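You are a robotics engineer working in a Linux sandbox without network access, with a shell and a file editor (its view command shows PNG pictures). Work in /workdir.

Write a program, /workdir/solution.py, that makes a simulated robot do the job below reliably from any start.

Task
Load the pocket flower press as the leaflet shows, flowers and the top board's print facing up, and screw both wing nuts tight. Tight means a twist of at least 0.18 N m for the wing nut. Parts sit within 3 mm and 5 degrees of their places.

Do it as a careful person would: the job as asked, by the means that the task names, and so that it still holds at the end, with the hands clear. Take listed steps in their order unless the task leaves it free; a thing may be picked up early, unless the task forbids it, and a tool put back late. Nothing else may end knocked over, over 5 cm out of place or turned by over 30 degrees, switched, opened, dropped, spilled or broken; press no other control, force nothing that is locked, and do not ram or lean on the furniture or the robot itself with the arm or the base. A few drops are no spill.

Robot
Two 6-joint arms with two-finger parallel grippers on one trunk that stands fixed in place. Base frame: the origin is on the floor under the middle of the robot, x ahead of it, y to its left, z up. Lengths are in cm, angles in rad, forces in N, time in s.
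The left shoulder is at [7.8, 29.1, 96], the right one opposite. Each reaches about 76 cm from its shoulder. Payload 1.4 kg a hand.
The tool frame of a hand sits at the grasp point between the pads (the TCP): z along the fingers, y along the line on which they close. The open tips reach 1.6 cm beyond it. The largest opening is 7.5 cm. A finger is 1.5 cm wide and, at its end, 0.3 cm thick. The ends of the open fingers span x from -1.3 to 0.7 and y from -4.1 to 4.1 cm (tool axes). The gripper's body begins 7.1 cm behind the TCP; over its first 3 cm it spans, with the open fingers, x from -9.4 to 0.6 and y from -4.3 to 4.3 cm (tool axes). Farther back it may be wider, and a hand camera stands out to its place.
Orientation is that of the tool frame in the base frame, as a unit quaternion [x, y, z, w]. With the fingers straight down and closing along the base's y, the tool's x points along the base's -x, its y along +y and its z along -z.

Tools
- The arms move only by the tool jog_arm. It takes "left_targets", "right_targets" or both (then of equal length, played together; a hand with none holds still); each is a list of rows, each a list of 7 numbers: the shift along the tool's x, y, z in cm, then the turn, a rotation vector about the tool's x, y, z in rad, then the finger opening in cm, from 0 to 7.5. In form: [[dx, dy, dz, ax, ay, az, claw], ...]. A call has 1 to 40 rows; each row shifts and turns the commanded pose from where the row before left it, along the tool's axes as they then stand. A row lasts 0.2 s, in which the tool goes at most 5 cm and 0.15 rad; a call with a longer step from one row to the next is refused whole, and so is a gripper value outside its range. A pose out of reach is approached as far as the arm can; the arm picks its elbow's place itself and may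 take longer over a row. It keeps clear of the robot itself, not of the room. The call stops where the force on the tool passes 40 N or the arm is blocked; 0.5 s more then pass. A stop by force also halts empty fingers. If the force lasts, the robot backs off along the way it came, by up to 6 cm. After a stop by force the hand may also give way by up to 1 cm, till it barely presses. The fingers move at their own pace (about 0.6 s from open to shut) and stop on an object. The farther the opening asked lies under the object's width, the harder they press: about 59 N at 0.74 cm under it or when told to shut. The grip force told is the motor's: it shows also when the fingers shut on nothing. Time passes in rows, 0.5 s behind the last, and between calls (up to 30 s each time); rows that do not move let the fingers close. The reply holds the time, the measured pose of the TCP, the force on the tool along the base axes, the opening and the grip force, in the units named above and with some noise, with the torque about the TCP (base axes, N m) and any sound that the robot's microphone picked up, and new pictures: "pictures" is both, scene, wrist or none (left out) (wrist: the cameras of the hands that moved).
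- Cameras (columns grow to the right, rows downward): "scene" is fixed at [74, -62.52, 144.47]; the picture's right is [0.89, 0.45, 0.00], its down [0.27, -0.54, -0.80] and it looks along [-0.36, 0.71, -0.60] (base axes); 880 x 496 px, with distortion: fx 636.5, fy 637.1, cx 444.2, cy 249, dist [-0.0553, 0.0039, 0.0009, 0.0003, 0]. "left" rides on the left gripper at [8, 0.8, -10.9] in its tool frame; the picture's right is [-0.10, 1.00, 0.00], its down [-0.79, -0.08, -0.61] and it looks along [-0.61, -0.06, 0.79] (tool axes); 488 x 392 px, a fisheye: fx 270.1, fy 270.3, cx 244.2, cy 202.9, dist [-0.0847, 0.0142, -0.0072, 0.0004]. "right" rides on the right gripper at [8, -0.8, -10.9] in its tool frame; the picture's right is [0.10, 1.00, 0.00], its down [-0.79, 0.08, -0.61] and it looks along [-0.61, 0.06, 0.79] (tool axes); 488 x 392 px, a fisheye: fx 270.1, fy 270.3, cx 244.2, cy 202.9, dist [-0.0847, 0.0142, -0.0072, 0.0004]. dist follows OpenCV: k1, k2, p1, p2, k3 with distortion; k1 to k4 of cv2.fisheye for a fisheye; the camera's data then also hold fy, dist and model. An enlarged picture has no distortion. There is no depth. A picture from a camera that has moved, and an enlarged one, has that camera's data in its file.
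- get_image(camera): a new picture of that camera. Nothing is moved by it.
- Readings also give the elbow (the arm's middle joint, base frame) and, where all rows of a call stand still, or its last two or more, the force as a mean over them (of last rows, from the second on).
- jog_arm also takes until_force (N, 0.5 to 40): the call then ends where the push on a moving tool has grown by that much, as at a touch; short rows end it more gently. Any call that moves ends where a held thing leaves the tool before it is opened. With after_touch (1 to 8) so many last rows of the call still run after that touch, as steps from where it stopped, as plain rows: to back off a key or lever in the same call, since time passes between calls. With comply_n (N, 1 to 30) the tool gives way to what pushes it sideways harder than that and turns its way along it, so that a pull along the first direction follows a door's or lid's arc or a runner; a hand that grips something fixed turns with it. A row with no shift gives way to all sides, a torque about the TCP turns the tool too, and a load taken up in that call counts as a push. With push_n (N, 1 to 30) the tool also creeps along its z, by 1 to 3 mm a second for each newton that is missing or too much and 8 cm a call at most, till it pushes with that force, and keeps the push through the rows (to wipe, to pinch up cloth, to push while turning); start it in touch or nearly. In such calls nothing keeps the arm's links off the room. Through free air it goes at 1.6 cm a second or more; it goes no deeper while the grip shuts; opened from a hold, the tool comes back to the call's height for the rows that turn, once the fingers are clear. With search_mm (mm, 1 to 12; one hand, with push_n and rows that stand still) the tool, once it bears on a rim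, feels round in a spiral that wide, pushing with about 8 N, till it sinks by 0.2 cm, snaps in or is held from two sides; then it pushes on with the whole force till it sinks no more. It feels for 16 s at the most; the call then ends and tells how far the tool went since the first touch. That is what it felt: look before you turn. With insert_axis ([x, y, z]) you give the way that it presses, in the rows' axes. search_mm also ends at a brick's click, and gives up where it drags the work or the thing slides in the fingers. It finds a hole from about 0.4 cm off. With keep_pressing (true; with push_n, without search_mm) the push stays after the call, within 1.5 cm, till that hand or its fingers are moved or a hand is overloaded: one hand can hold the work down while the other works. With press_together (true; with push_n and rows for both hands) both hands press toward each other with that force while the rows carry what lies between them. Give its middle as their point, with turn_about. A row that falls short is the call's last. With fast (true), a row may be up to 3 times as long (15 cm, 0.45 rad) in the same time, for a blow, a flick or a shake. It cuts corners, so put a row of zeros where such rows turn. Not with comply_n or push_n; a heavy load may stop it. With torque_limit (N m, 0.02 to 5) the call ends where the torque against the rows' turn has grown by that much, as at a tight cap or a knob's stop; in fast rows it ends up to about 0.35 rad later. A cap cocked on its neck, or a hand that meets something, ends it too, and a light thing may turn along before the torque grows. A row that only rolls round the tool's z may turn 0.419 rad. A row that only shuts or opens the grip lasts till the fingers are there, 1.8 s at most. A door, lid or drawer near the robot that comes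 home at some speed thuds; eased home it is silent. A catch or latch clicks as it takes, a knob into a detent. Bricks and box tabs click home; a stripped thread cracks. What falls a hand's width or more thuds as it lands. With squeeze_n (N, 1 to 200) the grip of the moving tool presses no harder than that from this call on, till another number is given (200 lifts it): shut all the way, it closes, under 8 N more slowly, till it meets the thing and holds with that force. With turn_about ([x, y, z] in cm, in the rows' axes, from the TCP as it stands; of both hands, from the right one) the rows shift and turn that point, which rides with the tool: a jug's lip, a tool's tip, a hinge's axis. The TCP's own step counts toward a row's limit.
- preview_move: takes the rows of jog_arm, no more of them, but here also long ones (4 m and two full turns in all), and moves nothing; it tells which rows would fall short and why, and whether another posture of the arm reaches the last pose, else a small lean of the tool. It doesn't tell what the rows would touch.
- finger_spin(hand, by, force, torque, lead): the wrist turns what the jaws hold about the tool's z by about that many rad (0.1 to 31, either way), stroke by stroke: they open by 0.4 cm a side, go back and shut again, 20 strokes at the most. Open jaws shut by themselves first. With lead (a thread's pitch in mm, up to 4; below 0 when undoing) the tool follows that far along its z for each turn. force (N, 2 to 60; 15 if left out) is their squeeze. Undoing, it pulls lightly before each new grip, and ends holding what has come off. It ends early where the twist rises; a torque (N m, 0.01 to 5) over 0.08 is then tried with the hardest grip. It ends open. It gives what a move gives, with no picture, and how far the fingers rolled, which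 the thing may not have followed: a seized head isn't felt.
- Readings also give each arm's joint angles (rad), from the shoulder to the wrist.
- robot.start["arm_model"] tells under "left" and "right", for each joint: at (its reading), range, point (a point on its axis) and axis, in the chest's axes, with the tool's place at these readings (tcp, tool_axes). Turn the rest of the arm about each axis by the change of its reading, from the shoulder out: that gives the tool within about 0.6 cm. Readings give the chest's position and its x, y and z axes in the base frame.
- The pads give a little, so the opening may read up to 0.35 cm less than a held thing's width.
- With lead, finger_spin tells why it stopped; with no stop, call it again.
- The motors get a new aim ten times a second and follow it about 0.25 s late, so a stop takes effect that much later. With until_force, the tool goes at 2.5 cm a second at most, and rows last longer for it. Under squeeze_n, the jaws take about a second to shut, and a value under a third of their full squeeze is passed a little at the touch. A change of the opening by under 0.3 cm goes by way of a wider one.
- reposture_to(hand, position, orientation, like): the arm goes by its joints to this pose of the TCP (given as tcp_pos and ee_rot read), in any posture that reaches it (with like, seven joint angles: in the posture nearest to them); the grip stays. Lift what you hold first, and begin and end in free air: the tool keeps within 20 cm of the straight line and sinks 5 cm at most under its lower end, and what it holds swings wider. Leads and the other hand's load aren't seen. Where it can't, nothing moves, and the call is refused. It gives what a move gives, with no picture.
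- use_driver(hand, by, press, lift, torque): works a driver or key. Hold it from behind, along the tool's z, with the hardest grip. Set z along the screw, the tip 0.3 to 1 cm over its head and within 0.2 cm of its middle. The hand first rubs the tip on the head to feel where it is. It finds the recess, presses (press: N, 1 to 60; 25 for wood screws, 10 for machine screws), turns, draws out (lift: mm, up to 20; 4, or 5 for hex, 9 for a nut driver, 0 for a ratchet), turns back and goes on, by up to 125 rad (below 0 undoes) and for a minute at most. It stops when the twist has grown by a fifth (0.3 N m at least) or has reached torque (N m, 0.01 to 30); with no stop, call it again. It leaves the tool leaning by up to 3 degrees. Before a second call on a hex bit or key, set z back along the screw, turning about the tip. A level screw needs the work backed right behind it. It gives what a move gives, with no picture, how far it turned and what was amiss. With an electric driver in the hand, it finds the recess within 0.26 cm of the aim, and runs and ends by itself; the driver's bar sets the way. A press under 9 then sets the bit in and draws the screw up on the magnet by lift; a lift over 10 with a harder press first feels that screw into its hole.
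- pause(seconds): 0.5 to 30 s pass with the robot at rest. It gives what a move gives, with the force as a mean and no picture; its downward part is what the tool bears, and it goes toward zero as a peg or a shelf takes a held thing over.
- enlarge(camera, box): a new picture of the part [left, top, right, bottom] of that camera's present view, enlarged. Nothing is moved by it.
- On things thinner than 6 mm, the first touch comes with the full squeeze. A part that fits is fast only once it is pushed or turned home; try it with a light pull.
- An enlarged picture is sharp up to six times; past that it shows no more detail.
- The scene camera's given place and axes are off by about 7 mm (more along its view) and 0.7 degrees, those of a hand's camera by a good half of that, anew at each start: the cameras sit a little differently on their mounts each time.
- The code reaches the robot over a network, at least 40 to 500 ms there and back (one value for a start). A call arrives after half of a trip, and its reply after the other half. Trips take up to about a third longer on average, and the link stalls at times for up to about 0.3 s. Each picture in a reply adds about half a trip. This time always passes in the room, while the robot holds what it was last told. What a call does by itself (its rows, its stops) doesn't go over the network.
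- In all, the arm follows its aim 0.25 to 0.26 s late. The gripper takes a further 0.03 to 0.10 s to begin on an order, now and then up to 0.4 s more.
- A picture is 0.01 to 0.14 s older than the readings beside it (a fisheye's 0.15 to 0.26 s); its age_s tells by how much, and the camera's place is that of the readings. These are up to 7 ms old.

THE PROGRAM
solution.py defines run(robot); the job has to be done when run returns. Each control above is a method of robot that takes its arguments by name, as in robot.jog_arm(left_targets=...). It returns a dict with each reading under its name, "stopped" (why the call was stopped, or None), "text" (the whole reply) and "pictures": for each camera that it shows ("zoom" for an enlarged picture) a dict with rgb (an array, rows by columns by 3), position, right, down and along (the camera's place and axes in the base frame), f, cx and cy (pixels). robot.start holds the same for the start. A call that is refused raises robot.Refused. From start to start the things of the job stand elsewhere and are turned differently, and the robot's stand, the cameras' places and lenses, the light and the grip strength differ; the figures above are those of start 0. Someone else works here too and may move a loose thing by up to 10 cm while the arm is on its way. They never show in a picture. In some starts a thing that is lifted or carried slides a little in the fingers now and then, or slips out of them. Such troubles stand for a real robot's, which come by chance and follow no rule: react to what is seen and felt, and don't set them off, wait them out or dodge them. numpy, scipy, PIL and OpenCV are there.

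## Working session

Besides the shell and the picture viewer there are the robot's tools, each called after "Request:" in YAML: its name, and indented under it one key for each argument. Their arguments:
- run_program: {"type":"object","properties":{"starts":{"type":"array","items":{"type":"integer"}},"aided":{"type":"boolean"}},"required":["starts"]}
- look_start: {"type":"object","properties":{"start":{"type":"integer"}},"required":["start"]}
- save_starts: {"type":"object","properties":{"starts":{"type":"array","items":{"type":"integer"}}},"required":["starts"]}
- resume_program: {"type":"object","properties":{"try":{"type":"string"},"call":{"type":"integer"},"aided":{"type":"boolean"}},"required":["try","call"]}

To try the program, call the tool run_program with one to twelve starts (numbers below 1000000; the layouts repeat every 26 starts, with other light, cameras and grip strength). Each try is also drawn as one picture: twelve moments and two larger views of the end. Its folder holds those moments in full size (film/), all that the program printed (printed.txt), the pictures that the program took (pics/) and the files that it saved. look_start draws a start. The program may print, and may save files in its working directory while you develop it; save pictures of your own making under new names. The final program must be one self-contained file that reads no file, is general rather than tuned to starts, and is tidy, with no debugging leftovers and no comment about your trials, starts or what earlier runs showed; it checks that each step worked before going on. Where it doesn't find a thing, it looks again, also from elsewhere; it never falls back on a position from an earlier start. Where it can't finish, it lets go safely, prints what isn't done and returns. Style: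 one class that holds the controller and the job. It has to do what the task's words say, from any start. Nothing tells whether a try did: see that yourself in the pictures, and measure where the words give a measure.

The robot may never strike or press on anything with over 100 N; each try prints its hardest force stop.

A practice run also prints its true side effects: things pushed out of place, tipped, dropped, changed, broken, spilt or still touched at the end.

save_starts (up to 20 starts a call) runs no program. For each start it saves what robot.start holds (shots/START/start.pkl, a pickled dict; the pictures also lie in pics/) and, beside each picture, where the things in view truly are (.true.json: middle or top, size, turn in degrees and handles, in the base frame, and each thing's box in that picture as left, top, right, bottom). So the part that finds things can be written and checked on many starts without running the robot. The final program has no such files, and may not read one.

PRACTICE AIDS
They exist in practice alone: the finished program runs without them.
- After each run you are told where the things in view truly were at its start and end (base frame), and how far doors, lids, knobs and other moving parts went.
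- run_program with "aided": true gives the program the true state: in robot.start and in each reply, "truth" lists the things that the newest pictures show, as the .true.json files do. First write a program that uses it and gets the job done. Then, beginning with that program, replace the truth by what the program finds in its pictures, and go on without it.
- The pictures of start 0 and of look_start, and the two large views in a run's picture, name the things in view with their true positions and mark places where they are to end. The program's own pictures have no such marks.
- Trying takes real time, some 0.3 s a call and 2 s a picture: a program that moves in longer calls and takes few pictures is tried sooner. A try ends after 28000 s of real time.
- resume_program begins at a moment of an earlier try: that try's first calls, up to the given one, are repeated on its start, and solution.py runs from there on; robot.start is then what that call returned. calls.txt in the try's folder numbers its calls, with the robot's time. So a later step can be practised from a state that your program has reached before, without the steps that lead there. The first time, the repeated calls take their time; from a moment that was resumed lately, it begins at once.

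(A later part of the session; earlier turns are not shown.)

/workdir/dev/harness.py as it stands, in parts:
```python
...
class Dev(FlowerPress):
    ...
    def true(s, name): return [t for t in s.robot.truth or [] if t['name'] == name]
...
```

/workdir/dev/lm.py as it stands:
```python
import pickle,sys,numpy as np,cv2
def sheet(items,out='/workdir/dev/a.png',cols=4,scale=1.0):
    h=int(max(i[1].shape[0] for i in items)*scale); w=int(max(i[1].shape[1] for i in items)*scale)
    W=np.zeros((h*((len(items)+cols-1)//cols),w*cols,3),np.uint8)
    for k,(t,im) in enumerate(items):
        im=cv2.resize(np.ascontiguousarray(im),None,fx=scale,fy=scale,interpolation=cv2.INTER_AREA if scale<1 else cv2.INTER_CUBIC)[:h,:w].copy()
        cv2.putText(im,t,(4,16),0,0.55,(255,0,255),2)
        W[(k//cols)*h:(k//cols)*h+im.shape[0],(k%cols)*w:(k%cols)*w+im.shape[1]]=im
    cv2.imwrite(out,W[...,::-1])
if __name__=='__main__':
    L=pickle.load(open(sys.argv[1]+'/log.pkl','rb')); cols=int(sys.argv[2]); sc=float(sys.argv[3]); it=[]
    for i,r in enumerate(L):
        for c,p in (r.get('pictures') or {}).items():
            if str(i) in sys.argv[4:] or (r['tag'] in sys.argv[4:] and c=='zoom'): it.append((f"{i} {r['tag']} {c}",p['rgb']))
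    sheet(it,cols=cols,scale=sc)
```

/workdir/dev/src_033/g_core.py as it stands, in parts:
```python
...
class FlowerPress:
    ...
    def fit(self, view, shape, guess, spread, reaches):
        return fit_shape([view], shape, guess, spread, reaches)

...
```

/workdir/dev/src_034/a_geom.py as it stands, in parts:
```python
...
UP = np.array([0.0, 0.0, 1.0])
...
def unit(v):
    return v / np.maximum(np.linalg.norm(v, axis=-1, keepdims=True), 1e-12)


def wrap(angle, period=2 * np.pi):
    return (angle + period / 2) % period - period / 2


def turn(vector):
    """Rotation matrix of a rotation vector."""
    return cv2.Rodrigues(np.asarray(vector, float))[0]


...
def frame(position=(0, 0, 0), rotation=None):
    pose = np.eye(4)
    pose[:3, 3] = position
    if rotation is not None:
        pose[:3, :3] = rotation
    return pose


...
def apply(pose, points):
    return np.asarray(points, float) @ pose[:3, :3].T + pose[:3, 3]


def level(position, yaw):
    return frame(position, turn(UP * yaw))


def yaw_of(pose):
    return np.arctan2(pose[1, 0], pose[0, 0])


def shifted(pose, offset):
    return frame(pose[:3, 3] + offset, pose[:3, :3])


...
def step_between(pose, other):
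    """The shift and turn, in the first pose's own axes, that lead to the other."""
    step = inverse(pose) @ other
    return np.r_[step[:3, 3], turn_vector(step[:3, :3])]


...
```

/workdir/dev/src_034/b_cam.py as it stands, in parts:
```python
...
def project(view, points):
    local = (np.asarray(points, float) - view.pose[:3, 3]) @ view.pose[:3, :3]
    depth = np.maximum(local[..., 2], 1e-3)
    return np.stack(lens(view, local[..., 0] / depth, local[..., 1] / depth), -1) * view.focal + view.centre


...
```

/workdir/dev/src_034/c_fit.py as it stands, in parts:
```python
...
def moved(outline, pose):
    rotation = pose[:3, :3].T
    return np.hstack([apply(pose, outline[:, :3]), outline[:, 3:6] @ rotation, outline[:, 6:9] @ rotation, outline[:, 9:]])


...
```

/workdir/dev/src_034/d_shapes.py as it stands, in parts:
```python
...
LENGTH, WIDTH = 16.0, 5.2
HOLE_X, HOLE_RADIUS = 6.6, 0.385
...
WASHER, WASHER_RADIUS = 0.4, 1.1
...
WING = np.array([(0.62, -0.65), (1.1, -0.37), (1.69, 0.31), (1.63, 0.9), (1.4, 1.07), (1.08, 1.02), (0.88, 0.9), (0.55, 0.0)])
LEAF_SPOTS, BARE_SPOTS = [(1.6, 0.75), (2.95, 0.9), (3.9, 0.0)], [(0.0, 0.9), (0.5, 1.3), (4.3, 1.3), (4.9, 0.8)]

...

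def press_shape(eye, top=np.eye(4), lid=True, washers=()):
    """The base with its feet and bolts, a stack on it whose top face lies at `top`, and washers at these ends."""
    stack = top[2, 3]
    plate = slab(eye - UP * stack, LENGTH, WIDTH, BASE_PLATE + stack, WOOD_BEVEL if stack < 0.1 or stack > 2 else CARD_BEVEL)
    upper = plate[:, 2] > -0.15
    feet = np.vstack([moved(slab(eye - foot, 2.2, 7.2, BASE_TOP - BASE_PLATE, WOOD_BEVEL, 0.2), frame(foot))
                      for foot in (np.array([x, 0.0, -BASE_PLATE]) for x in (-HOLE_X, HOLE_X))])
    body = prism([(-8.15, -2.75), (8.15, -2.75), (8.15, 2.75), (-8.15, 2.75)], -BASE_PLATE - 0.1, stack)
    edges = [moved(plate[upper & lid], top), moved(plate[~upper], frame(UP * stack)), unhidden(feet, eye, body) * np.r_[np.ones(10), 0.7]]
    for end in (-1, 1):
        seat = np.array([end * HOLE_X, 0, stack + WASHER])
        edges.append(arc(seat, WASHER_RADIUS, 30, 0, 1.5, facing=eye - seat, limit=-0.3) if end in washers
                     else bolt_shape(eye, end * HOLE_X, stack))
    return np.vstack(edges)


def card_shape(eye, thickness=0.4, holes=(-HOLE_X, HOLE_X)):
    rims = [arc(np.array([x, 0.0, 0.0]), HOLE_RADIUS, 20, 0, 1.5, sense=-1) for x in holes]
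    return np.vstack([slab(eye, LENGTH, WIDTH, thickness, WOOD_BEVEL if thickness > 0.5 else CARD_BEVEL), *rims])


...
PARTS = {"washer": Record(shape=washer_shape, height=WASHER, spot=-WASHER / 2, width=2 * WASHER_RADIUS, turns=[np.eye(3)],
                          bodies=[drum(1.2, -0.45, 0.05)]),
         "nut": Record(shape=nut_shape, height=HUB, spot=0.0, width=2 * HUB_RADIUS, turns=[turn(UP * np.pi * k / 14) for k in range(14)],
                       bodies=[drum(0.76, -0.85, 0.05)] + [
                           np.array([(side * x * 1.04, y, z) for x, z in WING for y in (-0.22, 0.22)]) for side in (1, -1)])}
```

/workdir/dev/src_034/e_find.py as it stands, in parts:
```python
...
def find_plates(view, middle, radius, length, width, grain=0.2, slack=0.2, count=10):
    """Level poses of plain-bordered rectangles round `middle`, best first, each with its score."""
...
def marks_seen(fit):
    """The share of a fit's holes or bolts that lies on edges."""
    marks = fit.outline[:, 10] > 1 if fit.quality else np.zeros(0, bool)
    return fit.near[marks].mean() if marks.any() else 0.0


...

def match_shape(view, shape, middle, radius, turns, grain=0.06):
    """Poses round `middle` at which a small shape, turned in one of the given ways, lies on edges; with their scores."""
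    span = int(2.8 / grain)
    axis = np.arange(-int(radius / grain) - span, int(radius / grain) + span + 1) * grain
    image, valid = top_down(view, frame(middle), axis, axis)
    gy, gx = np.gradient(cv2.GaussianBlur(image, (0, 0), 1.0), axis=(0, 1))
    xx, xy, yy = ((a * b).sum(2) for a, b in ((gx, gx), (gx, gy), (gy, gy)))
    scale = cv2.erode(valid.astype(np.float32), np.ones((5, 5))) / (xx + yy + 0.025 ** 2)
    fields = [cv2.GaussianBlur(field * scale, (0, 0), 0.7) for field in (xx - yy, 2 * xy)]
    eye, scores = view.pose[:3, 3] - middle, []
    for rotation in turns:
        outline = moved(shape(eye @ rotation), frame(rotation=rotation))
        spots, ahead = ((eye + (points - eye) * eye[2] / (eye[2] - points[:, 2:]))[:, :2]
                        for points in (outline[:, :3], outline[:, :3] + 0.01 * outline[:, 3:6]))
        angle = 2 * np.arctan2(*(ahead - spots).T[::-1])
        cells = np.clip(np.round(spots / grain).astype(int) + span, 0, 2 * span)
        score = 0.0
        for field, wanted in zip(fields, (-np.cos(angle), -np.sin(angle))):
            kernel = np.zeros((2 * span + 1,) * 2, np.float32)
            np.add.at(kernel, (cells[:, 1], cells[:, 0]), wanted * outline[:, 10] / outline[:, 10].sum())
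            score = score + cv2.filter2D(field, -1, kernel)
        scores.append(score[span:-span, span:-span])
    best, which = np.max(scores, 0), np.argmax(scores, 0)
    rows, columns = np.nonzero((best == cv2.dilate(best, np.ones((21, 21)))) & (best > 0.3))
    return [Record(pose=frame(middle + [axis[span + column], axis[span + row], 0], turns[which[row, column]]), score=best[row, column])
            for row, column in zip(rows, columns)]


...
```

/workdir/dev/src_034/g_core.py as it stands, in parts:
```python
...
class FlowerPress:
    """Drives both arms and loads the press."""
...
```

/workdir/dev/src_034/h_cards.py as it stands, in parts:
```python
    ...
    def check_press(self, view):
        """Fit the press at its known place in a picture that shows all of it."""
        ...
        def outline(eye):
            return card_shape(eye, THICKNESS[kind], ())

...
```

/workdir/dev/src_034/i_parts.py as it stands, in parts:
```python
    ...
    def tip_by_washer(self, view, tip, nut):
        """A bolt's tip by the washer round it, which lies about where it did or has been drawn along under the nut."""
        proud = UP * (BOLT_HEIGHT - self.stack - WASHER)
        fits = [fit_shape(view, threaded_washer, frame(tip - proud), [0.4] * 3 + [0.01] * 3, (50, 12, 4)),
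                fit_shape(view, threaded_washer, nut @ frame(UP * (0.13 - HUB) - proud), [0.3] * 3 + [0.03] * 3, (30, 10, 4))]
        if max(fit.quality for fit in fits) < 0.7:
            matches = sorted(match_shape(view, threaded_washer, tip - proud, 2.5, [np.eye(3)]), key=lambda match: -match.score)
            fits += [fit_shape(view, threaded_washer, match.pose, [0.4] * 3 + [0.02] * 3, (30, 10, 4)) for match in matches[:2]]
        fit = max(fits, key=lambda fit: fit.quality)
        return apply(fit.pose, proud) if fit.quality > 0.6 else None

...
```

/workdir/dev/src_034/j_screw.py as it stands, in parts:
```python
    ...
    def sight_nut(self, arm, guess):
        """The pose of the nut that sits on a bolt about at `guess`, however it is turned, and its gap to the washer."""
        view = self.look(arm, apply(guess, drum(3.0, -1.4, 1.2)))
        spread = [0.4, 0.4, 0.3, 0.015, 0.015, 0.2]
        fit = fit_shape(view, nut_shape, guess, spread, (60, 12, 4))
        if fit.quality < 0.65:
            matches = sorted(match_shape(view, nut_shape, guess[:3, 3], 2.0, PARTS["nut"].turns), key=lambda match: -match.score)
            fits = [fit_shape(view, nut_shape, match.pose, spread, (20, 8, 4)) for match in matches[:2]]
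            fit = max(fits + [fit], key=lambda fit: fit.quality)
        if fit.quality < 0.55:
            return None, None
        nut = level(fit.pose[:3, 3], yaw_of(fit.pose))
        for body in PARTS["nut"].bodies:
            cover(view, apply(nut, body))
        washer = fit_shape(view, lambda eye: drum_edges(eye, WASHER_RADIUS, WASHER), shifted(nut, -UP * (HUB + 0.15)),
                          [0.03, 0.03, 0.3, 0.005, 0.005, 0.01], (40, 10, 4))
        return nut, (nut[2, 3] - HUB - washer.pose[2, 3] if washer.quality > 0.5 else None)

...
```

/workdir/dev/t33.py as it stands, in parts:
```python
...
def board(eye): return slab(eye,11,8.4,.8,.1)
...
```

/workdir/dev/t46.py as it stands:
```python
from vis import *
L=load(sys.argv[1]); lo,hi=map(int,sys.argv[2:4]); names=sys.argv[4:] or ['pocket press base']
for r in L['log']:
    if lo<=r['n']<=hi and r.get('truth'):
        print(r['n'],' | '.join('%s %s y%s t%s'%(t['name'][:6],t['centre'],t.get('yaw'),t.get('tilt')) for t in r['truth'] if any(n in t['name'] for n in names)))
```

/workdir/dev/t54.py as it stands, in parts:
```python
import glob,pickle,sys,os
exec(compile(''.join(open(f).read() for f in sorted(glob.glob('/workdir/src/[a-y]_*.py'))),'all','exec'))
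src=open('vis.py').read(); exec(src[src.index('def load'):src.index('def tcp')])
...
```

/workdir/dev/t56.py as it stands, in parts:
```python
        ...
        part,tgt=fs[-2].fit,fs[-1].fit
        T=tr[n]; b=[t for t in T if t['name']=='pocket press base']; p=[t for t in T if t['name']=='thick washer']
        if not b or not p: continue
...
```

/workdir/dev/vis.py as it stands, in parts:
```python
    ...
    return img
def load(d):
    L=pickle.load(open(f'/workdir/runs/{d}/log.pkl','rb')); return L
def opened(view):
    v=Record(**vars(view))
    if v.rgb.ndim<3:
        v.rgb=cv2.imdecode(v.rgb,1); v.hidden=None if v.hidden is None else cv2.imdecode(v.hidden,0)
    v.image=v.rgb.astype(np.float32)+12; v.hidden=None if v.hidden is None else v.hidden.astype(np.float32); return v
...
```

```bash
cd /workdir; cp -r src dev/src_034b; python - <<'EOF'
import re
p='src/d_shapes.py'; s=open(p).read()
s=s.replace('''LEAF_SPOTS, BARE_SPOTS =''','''SIDE_LEAFLETS = np.array([[(1.98, 0.3), (2.16, 0.6), (2.14, 1.15), (2.0, 1.47), (1.67, 1.39), (1.24, 1.02), (1.1, 0.55), (1.2, 0.2)],
                          [(3.39, 0.73), (3.42, 1.15), (3.28, 1.61), (2.85, 1.46), (2.5, 1.15), (2.34, 0.79), (2.34, 0.46), (2.45, 0.28)]])
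TIP_LEAFLET = np.array([(3.48, -0.46), (3.7, -0.5), (4.38, -0.26), (4.7, 0.08), (4.34, 0.48), (4.04, 0.66), (3.76, 0.72), (3.46, 0.62)])
LEAF_SPOTS, BARE_SPOTS =''')
s=s.replace('''def press_shape(eye,''','''def sprig_edges():
    """The outline of the two sprigs printed on the top board."""
    sprig = np.pad([*SIDE_LEAFLETS, *(SIDE_LEAFLETS[:, ::-1] * [1, -1]), TIP_LEAFLET], ((0, 0), (0, 0), (0, 1)))
    leaflets = np.vstack([sprig, -sprig])
    starts, ends = leaflets[:, :-1].reshape(-1, 3), leaflets[:, 1:].reshape(-1, 3)
    tangents = unit(ends - starts)
    return np.hstack([(starts + ends) / 2, tangents, np.cross(tangents, UP), np.tile([0.0, 1.5], (len(starts), 1))])


def press_shape(eye,''')
s=s.replace('''    for end in (-1, 1):
        seat = np.array([end * HOLE_X, 0, stack + WASHER])''','''    if lid and stack > 2:
        edges.append(moved(sprig_edges(), top))
    for end in (-1, 1):
        seat = np.array([end * HOLE_X, 0, stack + WASHER])''')
open(p,'w').write(s)
EOF
cd dev; cat > t57.py <<'EOF'
import glob,pickle,sys,os,time
exec(compile(''.join(open(f).read() for f in sorted(glob.glob('/workdir/src/[a-y]_*.py'))),'all','exec'))
src=open('vis.py').read(); exec(src[src.index('def load'):src.index('def tcp')])
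np.set_printoptions(precision=2,suppress=True,linewidth=200)
from lm import sheet
# check_press on logged pictures with the board on
it=[]; st=[]
for run in sys.argv[1:]:
    L=load(run); tr={r['n']:r.get('truth') for r in L['log']}; pts=sorted(L['points'].values(),key=lambda p:p[0]); seen=set()
    for f in L['fits']:
        if f.who!='check_press/sight_press' or f.n in seen: continue
        seen.add(f.n); state=[p for p in pts if p[0]<f.n][-1][1]
        if state['top'][2,3]<2: continue
        fp=FlowerPress.__new__(FlowerPress); vars(fp).update(state); fp.press=f.guess; v=opened(f.view)
        old=[g for g in L['fits'] if g.n==f.n and g.who==f.who]; o=max(old,key=lambda g:g.fit.quality+marks_seen(g.fit)).fit
        t=time.time(); fits=[]; ff=fit_shape
        def spy(*a): r=ff(*a); fits.append(r); return r
        fit_shape=spy; ok=fp.check_press(v); fit_shape=ff
        b=max(fits,key=lambda g:g.quality+marks_seen(g))
        T=[x for x in (tr.get(f.n) or []) if x['name']=='pocket press base']
        e=lambda P: step_between(level([*T[0]['centre'][:2],78.2],yaw_of(P)+wrap(np.radians(T[0]['yaw'])-yaw_of(P),np.pi)),P)[:2] if T else None
        print(run[9:],f.n,'w%d'%len(fp.washers),'old n%d q%.2f m%.2f'%(len(old),o.quality,marks_seen(o)),e(o.pose),'new',ok,'n%d q%.2f m%.2f'%(len(fits),b.quality,marks_seen(b)),e(b.pose),'%.1fs'%(time.time()-t))
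        if len(it)<6 and b.quality:
            im=v.rgb.copy()
            for (u,w),n in zip(project(v,apply(b.pose,b.outline[:,:3])),b.near): cv2.circle(im,(int(u*8),int(w*8)),9,(0,255,0) if n>.4 else (255,0,255),-1,cv2.LINE_AA,3)
            if f.n>390: it.append((str(f.n),im))
if it: sheet(it,cols=3)
EOF
python t57.py 034_start59
```

```text
59 182 w0 old n4 q0.68 m0.78 [-0.73 -0.  ] new True n4 q0.72 m0.86 [-0.74 -0.  ] 0.9s
59 217 w0 old n1 q0.62 m0.61 [-0.81 -0.02] new True n1 q0.68 m0.84 [-0.8  -0.03] 0.2s
59 221 w1 old n1 q0.67 m0.85 [-0.79 -0.01] new True n1 q0.71 m0.88 [-0.8  -0.01] 0.2s
59 238 w1 old n1 q0.63 m0.69 [-0.81  0.02] new True n1 q0.70 m0.85 [-0.82  0.02] 0.2s
59 242 w2 old n1 q0.64 m0.74 [-0.82  0.01] new True n1 q0.70 m0.85 [-0.82  0.01] 0.2s
59 276 w2 old n1 q0.58 m0.65 [-0.8  -0.23] new True n1 q0.66 m0.83 [-0.8  -0.21] 0.2s
59 280 w2 old n1 q0.58 m0.68 [-0.8 -0.1] new True n1 q0.67 m0.85 [-0.79 -0.09] 0.2s
59 283 w2 old n4 q0.66 m0.91 [-0.6 -1.9] new True n4 q0.70 m0.85 [-0.6  -1.91] 0.8s
59 398 w2 old n4 q0.51 m0.61 [-0.8  -0.09] new True n1 q0.62 m0.76 [-0.91 -0.09] 0.2s
59 420 w2 old n4 q0.48 m0.59 [-0.92 -0.08] new True n1 q0.60 m0.75 [-1.04 -0.11] 0.2s
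59 424 w2 old n4 q0.55 m0.57 [-0.58 -1.75] new True n4 q0.59 m0.72 [-0.78 -1.76] 0.8s
59 427 w2 old n4 q0.29 m0.56 [-0.94 -2.85] new False n4 q0.38 m0.38 [-2.27 -0.07] 0.9s
59 430 w2 old n4 q0.38 m0.41 [ 5.19 -0.22] new False n4 q0.32 m0.40 [5.83 0.94] 0.9s
59 433 w2 old n4 q0.42 m0.35 [-3.28 -0.28] new False n4 q0.38 m0.34 [-2.25 -0.23] 0.9s
59 436 w2 old n4 q0.41 m0.46 [-3.21 -0.22] new False n4 q0.38 m0.37 [ 5.87 -0.32] 0.8s
59 439 w2 old n4 q0.39 m0.38 [ 5.59 -0.19] new False n4 q0.37 m0.34 [ 5.8  -0.12] 0.9s
59 442 w2 old n4 q0.45 m0.50 [-3.28 -0.26] new False n4 q0.35 m0.34 [ 5.74 -0.11] 0.9s
59 444 w2 old n4 q0.43 m0.42 [-3.28 -0.29] new False n4 q0.39 m0.35 [-2.26 -0.21] 0.9s
```

```bash
cd /workdir/dev; python fits.py 034_start59 3 0.9 424 427 430 433 436 439; python - <<'EOF'
from PIL import Image
print(Image.open('/workdir/dev/a.png').size)
EOF
```

```text
(1317, 878)
```

View /workdir/dev/a.png

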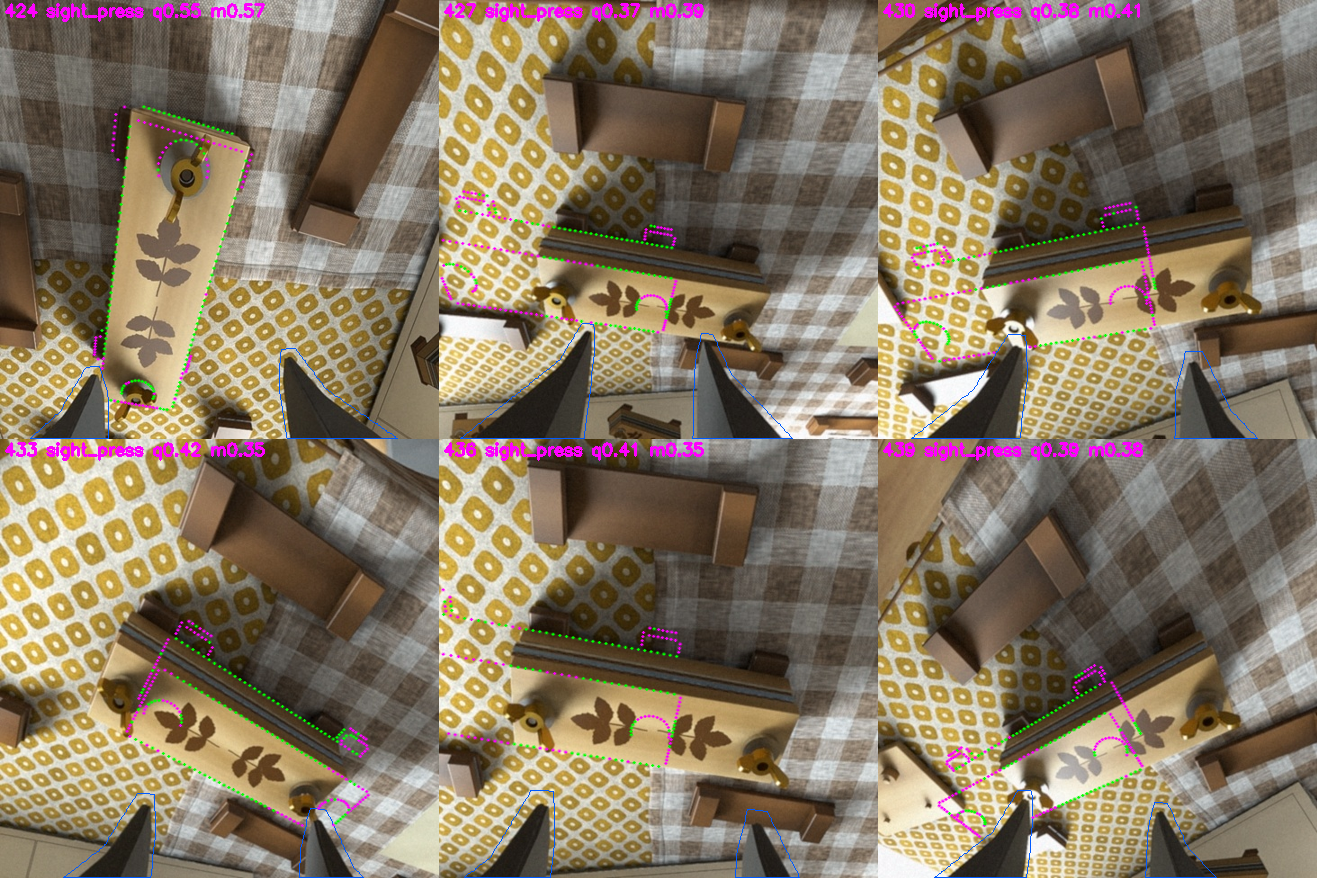

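```bash
cd /workdir; python - <<'EOF'
p='src/e_find.py'; s=open(p).read()
s=s.replace('''def match_shape(view, shape, middle, radius, turns, grain=0.06):
    """Poses round `middle` at which a small shape, turned in one of the given ways, lies on edges; with their scores."""
    span = int(2.8 / grain)
''','''def match_shape(view, shape, middle, radius, turns, size=2.8, grain=0.06):
    """Poses round `middle` at which a shape, turned in one of the given ways, lies on edges; best first, with scores."""
    span = int(size / grain)
''')
s=s.replace('''    return [Record(pose=frame(middle + [axis[span + column], axis[span + row], 0], turns[which[row, column]]), score=best[row, column])
            for row, column in zip(rows, columns)]
''','''    return [Record(pose=frame(middle + [axis[span + column], axis[span + row], 0], turns[which[row, column]]), score=best[row, column])
            for row, column in sorted(zip(rows, columns), key=lambda at: -best[at])]
''')
open(p,'w').write(s)
p='src/i_parts.py'; s=open(p).read()
s=s.replace('''matches = sorted(match_shape(view, threaded_washer, tip - proud, 2.5, [np.eye(3)]), key=lambda match: -match.score)''','''matches = match_shape(view, threaded_washer, tip - proud, 2.5, [np.eye(3)])''')
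open(p,'w').write(s)
p='src/j_screw.py'; s=open(p).read()
s=s.replace('''matches = sorted(match_shape(view, nut_shape, guess[:3, 3], 2.0, PARTS["nut"].turns), key=lambda match: -match.score)''','''matches = match_shape(view, nut_shape, guess[:3, 3], 2.0, PARTS["nut"].turns)''')
open(p,'w').write(s)
EOF
cd dev; cat > t58.py <<'EOF'
import glob,pickle,sys,os,time
exec(compile(''.join(open(f).read() for f in sorted(glob.glob('/workdir/src/[a-y]_*.py'))),'all','exec'))
src=open('vis.py').read(); exec(src[src.index('def load'):src.index('def tcp')])
np.set_printoptions(precision=2,suppress=True,linewidth=200)
for run in sys.argv[1:]:
    L=load(run); tr={r['n']:r.get('truth') for r in L['log']}; pts=sorted(L['points'].values(),key=lambda p:p[0]); seen=set(); k=0
    for f in L['fits']:
        if not f.who.endswith('/sight_press') or f.n in seen: continue
        seen.add(f.n); state=[p for p in pts if p[0]<f.n][-1][1]
        if state['top'][2,3]<2: continue
        k+=1
        if len(sys.argv)>2 and k%5: continue
        T=[x for x in (tr.get(f.n) or []) if x['name']=='pocket press base']
        if not T: continue
        v=opened(f.view); true=level([*T[0]['centre'][:2],80.8],np.radians(T[0]['yaw'])); out=[]
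        for radius,turns,grain in ((6,np.arange(-.3,.31,.04)+yaw_of(true)+.1,.08),(18,np.arange(0,np.pi,.05),.12)):
            t=time.time(); m=match_shape(v,lambda eye: sprig_edges(),true[:3,3]+[1,1,0],radius,[turn(UP*a) for a in turns],5.0,grain)
            out.append(' '.join('%.2f@%.1f'%(x.score,np.linalg.norm((x.pose-true)[:2,3])) for x in m[:3])+' %.1fs'%(time.time()-t))
        print(run[9:],f.n,v.model,' | '.join(out))
EOF
python t58.py 034_start59; python t58.py $(cd ../runs; ls -d 034*)
```

```text
59 182 None 0.91@0.7 0.1s | 0.81@0.7 0.34@9.6 0.32@5.4 0.7s
59 217 None 0.89@0.7 0.1s | 0.81@0.8 0.32@4.7 0.32@8.0 0.6s
59 221 None 0.89@0.8 0.1s | 0.81@0.7 0.34@9.4 0.32@8.1 0.6s
59 238 None 0.90@0.8 0.1s | 0.80@0.8 0.32@8.0 0.32@5.5 0.6s
59 242 None 0.90@0.8 0.1s | 0.80@0.8 0.31@4.8 0.31@9.4 0.6s
59 276 None 0.90@0.7 0.1s | 0.80@0.8 0.33@9.0 0.32@6.3 0.6s
59 280 None 0.91@0.7 0.1s | 0.79@0.8 0.34@6.2 0.31@9.6 0.6s
59 283 None 0.85@1.9 0.1s | 0.74@1.9 0.34@4.5 0.34@14.2 0.6s
59 398 None 0.91@0.8 0.1s | 0.81@0.9 0.33@8.8 0.31@5.6 0.6s
59 420 None 0.91@1.0 0.31@3.9 0.1s | 0.80@0.9 0.31@6.6 0.31@8.6 0.7s
59 424 None 0.86@1.8 0.1s | 0.76@1.8 0.35@4.1 0.32@9.9 0.7s
59 427 None 0.91@0.9 0.1s | 0.82@0.9 0.31@13.0 0.31@8.8 0.7s
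59 428 fisheye 0.89@0.9 0.1s | 0.80@0.9 0.32@17.6 0.30@5.6 0.7s
59 430 None 0.89@0.7 0.1s | 0.79@0.8 0.36@8.8 0.35@10.1 0.6s
59 431 fisheye 0.83@0.7 0.30@6.0 0.1s | 0.74@0.7 0.35@12.9 0.35@13.8 0.6s
59 433 None 0.92@0.9 0.30@4.6 0.1s | 0.81@0.9 0.41@10.4 0.38@12.0 0.7s
59 434 fisheye 0.87@0.8 0.1s | 0.79@0.9 0.36@10.4 0.34@12.7 0.6s
59 436 None 0.91@0.9 0.1s | 0.82@0.9 0.37@5.4 0.37@10.3 0.6s
59 437 fisheye 0.84@0.8 0.1s | 0.77@0.8 0.40@14.9 0.37@11.7 0.7s
59 439 None 0.83@0.9 0.1s | 0.74@0.9 0.36@8.0 0.31@10.7 0.6s
59 440 fisheye 0.79@0.8 0.1s | 0.71@0.9 0.32@11.7 0.32@14.4 0.6s
59 442 None 0.90@1.0 0.1s | 0.83@1.0 0.34@6.4 0.33@8.4 0.7s
59 443 fisheye 0.90@0.9 0.1s | 0.79@0.9 0.37@8.4 0.33@16.9 0.6s
59 444 None 0.91@1.0 0.1s | 0.83@1.0 0.34@6.4 0.32@3.1 0.6s
59 445 fisheye 0.90@0.9 0.1s | 0.79@0.9 0.35@8.4 0.34@16.9 0.7s
54 295 None 0.90@0.3 0.1s | 0.78@0.3 0.7s
54 331 None 0.90@0.4 0.1s | 0.79@0.4 0.37@7.0 0.35@5.0 0.7s
54 478 None 0.84@0.2 0.1s | 0.76@0.2 0.31@5.0 0.30@8.2 0.6s
55 206 None 0.93@1.1 0.1s | 0.83@1.0 0.34@9.2 0.32@6.1 0.6s
55 374 None 0.90@1.0 0.1s | 0.80@1.0 0.32@5.4 0.32@11.2 0.7s
55 537 None 0.86@1.3 0.1s | 0.73@1.3 0.33@7.7 0.32@3.5 0.6s
57 219 None 0.91@0.8 0.1s | 0.81@0.8 0.33@8.1 0.31@8.2 0.6s
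57 374 None 0.89@1.1 0.1s | 0.82@1.1 0.32@8.4 0.31@4.8 0.7s
57 531 None 0.89@1.3 0.30@4.9 0.1s | 0.78@1.3 0.31@6.3 0.30@9.6 0.6s
59 242 None 0.90@0.8 0.1s | 0.80@0.8 0.31@4.8 0.31@9.4 0.7s
59 420 None 0.91@1.0 0.31@3.9 0.1s | 0.80@0.9 0.31@6.6 0.31@8.6 0.7s
59 431 fisheye 0.83@0.7 0.30@6.0 0.1s | 0.74@0.7 0.35@12.9 0.35@13.8 0.7s
59 439 None 0.83@0.9 0.1s | 0.74@0.9 0.36@8.0 0.31@10.7 0.6s
59 445 fisheye 0.90@0.9 0.1s | 0.79@0.9 0.35@8.4 0.34@16.9 0.7s
61 212 None 0.88@1.1 0.1s | 0.81@1.1 0.36@13.6 0.31@10.2 0.7s
61 368 None 0.90@0.9 0.1s | 0.80@0.8 0.38@14.2 0.34@2.8 0.7s
61 490 None 0.91@0.8 0.31@6.2 0.1s | 0.81@0.8 0.38@11.5 0.37@11.5 0.6s
61 497 fisheye 0.90@1.0 0.32@7.3 0.1s | 0.79@1.1 0.42@13.5 0.42@13.8 0.6s
61 538 None 0.90@1.1 0.1s | 0.82@1.1 0.32@5.5 0.31@16.4 0.7s
63 246 None 0.91@1.2 0.1s | 0.79@1.2 0.37@11.5 0.36@6.7 0.6s
63 414 None 0.90@1.2 0.1s | 0.82@1.2 0.36@10.8 0.35@9.3 0.6s
63 534 None 0.91@1.1 0.1s | 0.78@1.1 0.41@9.6 0.38@11.0 0.6s
63 541 fisheye 0.87@1.1 0.1s | 0.77@1.2 0.41@13.8 0.41@13.1 0.6s
63 548 None 0.86@1.2 0.1s | 0.74@1.2 0.38@12.2 0.37@9.3 0.6s
64 219 None 0.90@0.8 0.1s | 0.83@0.8 0.31@10.0 0.31@10.3 0.7s
64 399 None 0.89@0.5 0.1s | 0.76@0.5 0.33@8.4 0.31@10.8 0.6s
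64 524 None 0.90@0.7 0.1s | 0.81@0.8 0.39@12.4 0.38@11.4 0.6s
65 426 None 0.90@0.8 0.1s | 0.83@0.8 0.38@8.4 0.34@8.7 0.7s
65 492 None 0.88@0.7 0.1s | 0.79@0.7 0.32@4.8 0.31@7.7 0.6s
65 738 None 0.87@1.1 0.1s | 0.79@1.1 0.32@4.1 0.31@5.8 0.7s
66 244 None 0.89@0.8 0.1s | 0.76@0.8 0.31@9.9 0.30@8.9 0.7s
66 398 None 0.90@0.7 0.1s | 0.78@0.7 0.35@7.3 0.31@9.0 0.6s
66 556 None 0.87@0.9 0.1s | 0.81@1.0 0.34@3.4 0.32@7.8 0.6s
68 335 None 0.90@1.1 0.1s | 0.80@1.0 0.34@16.5 0.33@8.1 0.6s
68 471 None 0.89@1.2 0.1s | 0.81@1.2 0.31@4.0 0.6s
68 633 None 0.88@1.1 0.1s | 0.73@1.2 0.31@7.7 0.30@11.0 0.6s
71 228 None 0.88@0.7 0.1s | 0.80@0.7 0.33@4.8 0.31@7.9 0.6s
71 396 None 0.89@0.5 0.1s | 0.79@0.5 0.34@9.4 0.34@8.5 0.6s
71 552 None 0.87@0.7 0.1s | 0.78@0.7 0.35@11.1 0.32@4.0 0.6s
77 216 None 0.90@0.9 0.1s | 0.79@0.9 0.30@3.2 0.6s
77 372 None 0.87@0.8 0.1s | 0.79@0.7 0.35@9.3 0.33@10.5 0.6s
77 513 None 0.90@0.2 0.1s | 0.81@0.2 0.32@4.6 0.32@4.1 0.6s
```

```bash
cd /workdir/dev; cat > t59.py <<'EOF'
import glob,pickle,sys,os,time
exec(compile(''.join(open(f).read() for f in sorted(glob.glob('/workdir/src/[a-y]_*.py'))),'all','exec'))
src=open('vis.py').read(); exec(src[src.index('def load'):src.index('def tcp')])
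np.set_printoptions(precision=2,suppress=True,linewidth=200)
for run in sys.argv[1:]:
    L=load(run); pts=sorted(L['points'].values(),key=lambda p:p[0]); seen=set(); k=0
    for f in L['fits']:
        if not f.who.endswith('/layer_is_on') or f.n in seen or f.reaches!=(6,4): continue
        seen.add(f.n); st=[p for p in pts if p[0]<f.n][-1][1]
        name=[a for a,p in L['points'].items() if p[1] is st][0]; j=int(name[1:])
        if j>4: continue
        v=opened(f.view); true=shifted(f.fit.pose,UP*0.4*j); out=[]
        t=time.time(); m=match_shape(v,lambda eye: card_shape(eye),true[:3,3]+[2,3,0],13,[turn(UP*a) for a in np.arange(0,np.pi,.025)],9.0,.12)
        out.append(' '.join('%.2f@%.1f'%(x.score,np.linalg.norm((x.pose-true)[:2,3])) for x in m[:3])+' %.1fs'%(time.time()-t))
        t=time.time(); m=find_plates(v,true[:3,3]+[2,3,0],21,LENGTH,WIDTH,count=3)
        out.append(' '.join('%.2f@%.1f'%(x.score,np.linalg.norm((x.pose-true)[:2,3])) for x in m[:3])+' %.1fs'%(time.time()-t))
        print(run[9:],f.n,j,' | '.join(out))
EOF
python t59.py $(cd ../runs; ls -d 034*)
```

```text
54 58 1 0.68@0.1 0.41@6.0 0.38@2.8 1.7s | 0.51@0.0 0.27@8.7 0.24@14.6 0.2s
54 114 2 0.52@0.0 0.41@5.8 0.37@3.3 1.6s | 0.44@0.0 0.26@8.2 0.24@14.3 0.1s
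54 134 3 0.69@0.2 0.46@5.4 0.44@2.5 1.6s | 0.63@0.2 0.28@8.1 0.27@8.2 0.1s
54 161 4 0.61@0.1 0.42@4.9 0.32@5.4 1.6s | 0.49@0.0 0.25@14.2 0.24@11.9 0.1s
55 70 1 0.62@0.1 0.43@12.6 0.37@2.8 1.6s | 0.48@0.3 0.24@9.4 0.24@7.6 0.1s
55 93 2 0.55@0.2 0.42@6.3 0.39@5.0 1.6s | 0.46@0.2 0.25@10.8 0.25@16.4 0.2s
55 109 3 0.71@0.1 0.53@4.2 0.45@2.3 1.6s | 0.57@0.0 0.30@8.1 0.25@11.0 0.1s
55 126 4 0.52@0.1 0.41@3.8 0.39@5.8 1.6s | 0.47@0.0 0.25@16.0 0.24@11.4 0.1s
57 69 1 0.63@0.1 0.37@5.3 0.35@11.4 1.5s | 0.50@0.2 0.24@8.0 0.23@9.1 0.1s
57 87 2 0.57@0.1 0.43@6.0 0.42@4.2 1.5s | 0.51@0.2 0.25@10.8 0.25@15.9 0.1s
57 105 3 0.68@0.1 0.48@3.9 0.47@2.7 1.5s | 0.61@0.0 0.28@8.1 0.26@10.8 0.1s
57 123 4 0.51@0.0 0.42@5.1 0.41@3.2 1.6s | 0.46@0.0 0.23@11.1 0.22@5.7 0.1s
59 91 1 0.59@0.1 0.43@5.2 0.39@5.9 1.6s | 0.49@0.2 0.24@14.0 0.23@8.0 0.1s
59 118 2 0.52@0.1 0.40@5.9 0.36@4.0 1.5s | 0.45@0.0 0.26@12.6 0.25@14.0 0.1s
59 140 3 0.67@0.0 0.50@5.2 0.46@2.7 1.5s | 0.60@0.0 0.28@8.1 0.26@12.6 0.1s
59 160 4 0.47@0.0 0.36@6.1 0.35@2.9 1.5s | 0.45@0.0 0.24@7.8 0.23@5.9 0.1s
61 72 1 0.62@0.1 0.39@3.5 0.37@3.0 1.6s | 0.46@0.4 0.23@8.8 0.21@13.3 0.1s
61 93 2 0.52@0.1 0.34@5.1 0.33@3.0 1.5s | 0.42@0.2 0.27@10.6 0.25@16.4 0.1s
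61 117 3 0.65@0.1 0.43@5.4 0.43@2.7 1.5s | 0.56@0.0 0.27@8.0 0.27@10.7 0.1s
61 138 4 0.51@0.0 0.36@3.0 0.33@3.3 1.5s | 0.40@0.0 0.25@16.2 0.24@14.2 0.1s
63 79 1 0.56@0.1 0.44@6.0 0.43@3.5 1.6s | 0.48@0.2 0.24@14.1 0.24@9.6 0.1s
63 103 2 0.55@0.1 0.42@2.6 0.37@6.5 1.5s | 0.45@0.2 0.27@11.2 0.25@14.0 0.1s
63 125 3 0.66@0.1 0.51@2.6 0.45@4.1 1.5s | 0.59@0.0 0.28@8.2 0.26@11.2 0.1s
63 145 4 0.45@0.2 0.39@3.5 0.36@5.5 1.5s | 0.41@0.3 0.24@7.8 0.23@13.9 0.1s
64 61 1 0.60@0.1 0.44@2.2 0.38@3.0 1.5s | 0.46@0.0 0.29@9.4 0.25@14.9 0.2s
64 82 2 0.57@0.1 0.45@2.2 0.42@5.9 1.4s | 0.47@0.0 0.27@9.9 0.26@14.8 0.1s
64 98 3 0.68@0.2 0.51@5.1 0.48@2.9 1.4s | 0.60@0.3 0.28@7.9 0.27@9.8 0.1s
64 118 4 0.57@0.1 0.45@4.8 0.43@2.9 1.4s | 0.48@0.0 0.25@14.8 0.24@8.0 0.1s
65 145 1 0.66@0.2 0.45@2.8 0.41@3.3 1.6s | 0.46@0.0 0.29@8.3 0.25@13.6 0.1s
65 168 2 0.58@0.1 0.41@5.1 0.39@3.1 1.6s | 0.46@0.3 0.35@9.6 0.24@13.9 0.2s
65 187 3 0.67@0.1 0.45@4.5 0.34@5.4 1.6s | 0.60@0.0 0.34@9.5 0.29@8.1 0.1s
65 204 4 0.58@0.2 0.45@4.0 0.43@6.0 1.6s | 0.47@0.2 0.24@13.7 0.24@12.1 0.1s
66 67 1 0.67@0.0 0.35@2.9 0.33@13.9 1.6s | 0.58@0.0 0.26@9.4 0.24@14.4 0.1s
66 85 2 0.50@0.1 0.41@2.0 0.37@5.5 1.7s | 0.50@0.0 0.25@15.0 0.23@7.2 0.2s
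66 130 3 0.68@0.1 0.48@2.8 0.37@8.8 1.7s | 0.65@0.0 0.31@8.1 0.25@7.4 0.2s
66 161 4 0.57@0.2 0.40@5.5 0.40@6.5 1.7s | 0.56@0.2 0.24@14.9 0.24@7.6 0.2s
68 67 1 0.56@0.2 0.36@5.2 0.36@8.7 1.7s | 0.44@0.2 0.23@8.6 0.22@9.6 0.1s
68 96 2 0.58@0.0 0.40@4.0 0.38@7.4 1.6s | 0.49@0.2 0.24@5.4 0.24@16.4 0.1s
68 114 3 0.69@0.0 0.45@2.7 0.41@4.8 1.6s | 0.59@0.0 0.28@8.1 0.25@6.8 0.2s
68 132 4 0.54@0.1 0.40@4.0 0.36@5.7 1.5s | 0.47@0.0 0.24@10.2 0.24@16.5 0.1s
71 68 1 0.52@0.3 0.37@5.0 0.35@3.2 1.6s | 0.51@0.4 0.25@10.7 0.25@16.1 0.1s
71 87 2 0.54@0.0 0.40@6.1 0.37@8.2 1.6s | 0.51@0.0 0.24@11.5 0.24@16.2 0.1s
71 105 3 0.67@0.2 0.44@2.8 0.44@5.2 1.5s | 0.64@0.3 0.26@8.1 0.24@7.6 0.1s
71 128 4 0.53@0.1 0.37@5.0 0.35@3.0 1.6s | 0.50@0.2 0.23@15.9 0.23@11.8 0.1s
77 64 1 0.62@0.1 0.37@2.6 0.36@7.3 1.6s | 0.57@0.0 0.27@8.7 0.24@14.2 0.1s
77 81 2 0.53@0.1 0.36@5.4 0.34@5.3 1.5s | 0.52@0.0 0.26@9.4 0.25@6.6 0.1s
77 100 3 0.70@0.2 0.44@2.7 0.41@3.8 1.5s | 0.62@0.0 0.30@8.1 0.27@9.3 0.2s
77 119 4 0.58@0.1 0.43@5.4 0.36@6.3 1.6s | 0.53@0.0 0.24@14.1 0.23@6.3 0.1s
```

```bash
cd /workdir; grep -H "SLIPPED\|left the tool\|thud" runs/0[23]*/log.txt | cut -c1-220 | head -40; ls runs | tail -60 | tr '\n' ' '
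```

```text
runs/032_start30/log.txt:   >> 529 jog_arm ['stopped in row 20 (right hand): the held thing left the tool; the commanded pose is now the measured one']
runs/032_start30/log.txt:529 locate_press SLIPPED right (26.81 6.84 91.09 | -1.0 8.6 -95.1) 1.08
runs/032_start30/log.txt:529 thread_part SLIPPED right (26.81 6.84 91.09 | -1.0 8.6 -95.1) 1.08
runs/032_start31/log.txt:   >> 501 jog_arm ['heard: thud']
runs/032_start34/log.txt:   >> 99 jog_arm ['stopped in row 8 (left hand): the held thing left the tool; the commanded pose is now the measured one']
runs/032_start34/log.txt:99 take_card SLIPPED left (33.94 31.06 84.68 | 0.1 9.4 134.0) 3.52
runs/032_start34/log.txt:   >> 157 jog_arm ['stopped in row 10 (left hand): the held thing left the tool; the commanded pose is now the measured one']
runs/032_start34/log.txt:157 thread_card SLIPPED left (32.63 25.52 87.01 | 1.8 9.2 132.2) 3.56
runs/032_start41/log.txt:   >> 49 jog_arm ['stopped in row 8 (left hand): the held thing left the tool; the commanded pose is now the measured one']
runs/032_start41/log.txt:49 take_card SLIPPED left (59.62 6.41 84.50 | -0.2 29.7 133.5) 3.52
runs/032_start41/log.txt:   >> 488 jog_arm ['heard: thud']
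runs/032_start48/log.txt:   >> 502 jog_arm ['heard: thud, thud']
runs/034_start54/log.txt:   >> 142 jog_arm ['stopped in row 8 (left hand): the held thing left the tool; the commanded pose is now the measured one']
runs/034_start54/log.txt:142 take_card SLIPPED left (47.77 14.03 84.66 | -0.1 8.8 131.9) 3.13
013_start19 013_start23 013_start6 014_start2 015_start2 016_start2 017_start2 018_start2 019_start2 020_start2 021_start2 022_start2 023_start2 024_start2 025_start2 026_start2 027_start2 028_start2 029_start2 030_start2 031_start1 031_start12 031_start23 031_start6 032_start26 032_start29 032_start30 032_start31 032_start32 032_start33 032_start34 032_start35 032_start37 032_start41 032_start45 032_start48 033_start26 033_start27 033_start28 033_start30 033_start32 033_start33 033_start34 033_start36 033_start43 033_start45 033_start49 033_start51 034_start54 034_start55 034_start57 034_start59 034_start61 034_start63 034_start64 034_start65 034_start66 034_start68 034_start71 034_start77 
```

```bash
cd /workdir; grep -n "" runs/032_start30/log.txt | sed -n '/ *5[01][0-9] /,$p' | tail -32 | cut -c1-190; cd dev; python t46.py 032_start30 500 545 "wing nut" 2>&1 | tail -30 | cut -c1-200; cd ..; grep -n "SLIPPED" -B6 -A8 runs/032_start34/log.txt | cut -c1-170 | head -60
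```

```text
170:503 search_parts<495 right nut -> None q [('nut', array([40.45, -4.18, 81.39]), 1.35)]
171:505 sight_part<504 right nut -> (40.46 -4.21 81.81 | 1.1 -0.2 115.4) q 0.88 
172:508 sight_part<507 right nut -> (40.47 -4.21 81.85 | 0.7 0.0 115.0) q 0.79 
173:510 take_part<503 right nut -> True q 0.88 0.79 3.26 p16
174:512 see_part_at_bolt<511 right -1 -> None q 0.77 0.32 False
175:   >> 529 jog_arm ['stopped in row 20 (right hand): the held thing left the tool; the commanded pose is now the measured one']
176:529 locate_press SLIPPED right (26.81 6.84 91.09 | -1.0 8.6 -95.1) 1.08
177:529 thread_part SLIPPED right (26.81 6.84 91.09 | -1.0 8.6 -95.1) 1.08
178:555 search_parts<531 right nut -> None q [('washer', array([18.72, 13.45, 80.88]), 1.38), ('nut', array([29.9 ,  5.78, 82.88]), 1.38)]
179:557 sight_part<556 right nut -> (29.86 5.65 83.47 | 3.4 4.5 138.5) q 0.84 
180:561 sight_part<560 right nut -> (29.75 5.61 83.53 | 3.4 4.9 138.5) q 0.80 
181:563 take_part<555 right nut -> True q 0.84 0.80 3.24 p16
182:565 see_part_at_bolt<564 right -1 -> None q 0.78 0.39 False
516 wing n [52.3, -15.6, 77.1] y-81.0 t142 | wing n [32.6, 12.2, 86.8] y135.0 t6
517 wing n [52.3, -15.6, 77.1] y-81.0 t142 | wing n [30.7, 14.5, 91.2] y112.0 t6
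518 wing n [52.3, -15.6, 77.1] y-81.0 t142 | wing n [30.7, 14.5, 91.2] y112.0 t6
519 wing n [52.3, -15.6, 77.1] y-81.0 t142 | wing n [30.7, 14.5, 91.2] y112.0 t6
520 wing n [52.3, -15.6, 77.1] y-81.0 t142 | wing n [28.1, 11.1, 92.8] y149.0 t40
521 wing n [52.3, -15.6, 77.1] y-81.0 t142 | wing n [28.1, 11.1, 92.8] y149.0 t40
522 wing n [52.3, -15.6, 77.1] y-81.0 t142 | wing n [28.1, 11.0, 92.8] y149.0 t40
523 wing n [52.3, -15.6, 77.1] y-81.0 t142 | wing n [25.7, 12.4, 94.5] y129.0 t38
524 wing n [52.3, -15.6, 77.1] y-81.0 t142 | wing n [25.7, 12.4, 94.5] y129.0 t38
525 wing n [52.3, -15.6, 77.1] y-81.0 t142 | wing n [25.7, 12.4, 94.5] y129.0 t38
526 wing n [52.3, -15.6, 77.1] y-81.0 t142 | wing n [35.2, 15.2, 88.1] y88.0 t50
527 wing n [52.3, -15.6, 77.1] y-81.0 t142 | wing n [35.2, 15.2, 88.1] y88.0 t49
528 wing n [52.3, -15.6, 77.1] y-81.0 t142 | wing n [35.2, 15.2, 88.1] y88.0 t49
529 wing n [52.3, -15.6, 77.1] y-81.0 t142 | wing n [30.8, 5.9, 83.4] y139.0 t9
530 wing n [52.3, -15.6, 77.1] y-81.0 t142 | wing n [30.3, 5.6, 83.6] y139.0 t6
531 wing n [52.3, -15.6, 77.1] y-81.0 t142 | wing n [30.3, 5.6, 83.6] y139.0 t6
532 wing n [52.3, -15.6, 77.1] y-81.0 t142 | wing n [30.3, 5.6, 83.6] y139.0 t6
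533 wing n [52.3, -15.6, 77.1] y-81.0 t142 | wing n [30.3, 5.6, 83.6] y139.0 t6
534 wing n [52.3, -15.6, 77.1] y-81.0 t142 | wing n [30.3, 5.6, 83.6] y139.0 t6
535 wing n [52.3, -15.6, 77.1] y-81.0 t142 | wing n [30.3, 5.6, 83.6] y139.0 t6
536 wing n [52.3, -15.6, 77.1] y-81.0 t142 | wing n [30.3, 5.6, 83.6] y139.0 t6
537 wing n [52.3, -15.6, 77.1] y-81.0 t142 | wing n [30.3, 5.6, 83.6] y139.0 t6
538 wing n [52.3, -15.6, 77.1] y-81.0 t142 | wing n [30.3, 5.6, 83.6] y139.0 t6
539 wing n [52.3, -15.6, 77.1] y-81.0 t142 | wing n [30.3, 5.6, 83.6] y139.0 t6
540 wing n [52.3, -15.6, 77.1] y-81.0 t142 | wing n [30.3, 5.6, 83.6] y139.0 t6
541 wing n [52.3, -15.6, 77.1] y-81.0 t142 | wing n [30.3, 5.6, 83.6] y139.0 t6
542 wing n [52.3, -15.6, 77.1] y-81.0 t142 | wing n [30.3, 5.6, 83.6] y139.0 t6
543 wing n [52.3, -15.6, 77.1] y-81.0 t142 | wing n [30.3, 5.6, 83.6] y139.0 t6
544 wing n [52.3, -15.6, 77.1] y-81.0 t142 | wing n [30.3, 5.6, 83.6] y139.0 t6
545 wing n [52.3, -15.6, 77.1] y-81.0 t142 | wing n [30.3, 5.6, 83.6] y139.0 t6
24-89 lower_card<83 left -> True q 0.78 ['[-0.6 -0.3 -14.3]', '[-0.6 -0.1 -14.8]']
25-90 thread_card<81 left -> True q 0.81 0.76 0.78 
26-93 layer_is_on<92 left vent -> True q 0.79 0.77 0.76 plain
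27-93 CP s3 t194 wall460
28-95 sight_card<94 left daisy -> (35.64 29.11 77.86 | -0.1 0.7 -46.1) q 0.94 
29-   >> 99 jog_arm ['stopped in row 8 (left hand): the held thing left the tool; the commanded pose is now the measured one']
30:99 take_card SLIPPED left (33.94 31.06 84.68 | 0.1 9.4 134.0) 3.52
31-103 sight_card<102 left daisy -> (35.74 29.49 77.88 | -0.1 0.8 -43.4) q 0.91 
32-109 take_card<101 left daisy -> True q 0.91 5.17
33-110 see_card<109 left -> rec q 0.91 (-2.48 0.01 1.15 | 0.3 -9.5 179.7)
34-112 see_card<111 left -> rec q 0.87 (-2.47 0.00 1.31 | 0.3 -11.3 179.8)
35-120 see_card<119 left -> rec q 0.81 (-2.46 0.00 1.29 | 0.1 -11.3 179.8)
36-120 lower_card<112 left -> True q 0.81 ['[-1.1 -0.6 -13.7]', '[-1.1 -1.2 -14.9]']
37-121 thread_card<110 left -> True q 0.87 0.81 0.81 
38-124 layer_is_on<123 left daisy -> True q 0.74 0.89 0.86 daisy
--
48-147 CP s5 t285 wall612
49-149 search<147 board -> None q 
50-151 sight_card<150 left board -> (41.80 36.82 78.53 | -0.0 0.9 -46.1) q 0.80 
51-155 take_card<147 left board -> True q 0.80 5.17
52-156 see_card<155 left -> rec q 0.80 (-2.68 -0.02 0.88 | 0.1 -9.9 -179.6)
53-   >> 157 jog_arm ['stopped in row 10 (left hand): the held thing left the tool; the commanded pose is now the measured one']
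54:157 thread_card SLIPPED left (32.63 25.52 87.01 | 1.8 9.2 132.2) 3.56
55-162 sight_card<160 left board -> None q 0.29 
56-162 take_card<159 left board -> False q 0.29 7.5
57-164 search<162 board -> None q 
58-167 sight_card<165 left board -> (37.90 33.04 77.32 | -0.4 0.2 -41.5) q 0.53 
59-177 take_card<162 left board -> False q 0.53 7.5
60-180 sight_card<178 left board -> None q 0.53 
61-180 take_card<177 left board -> False q 0.53 7.5
62-182 search<180 board -> None q 
```

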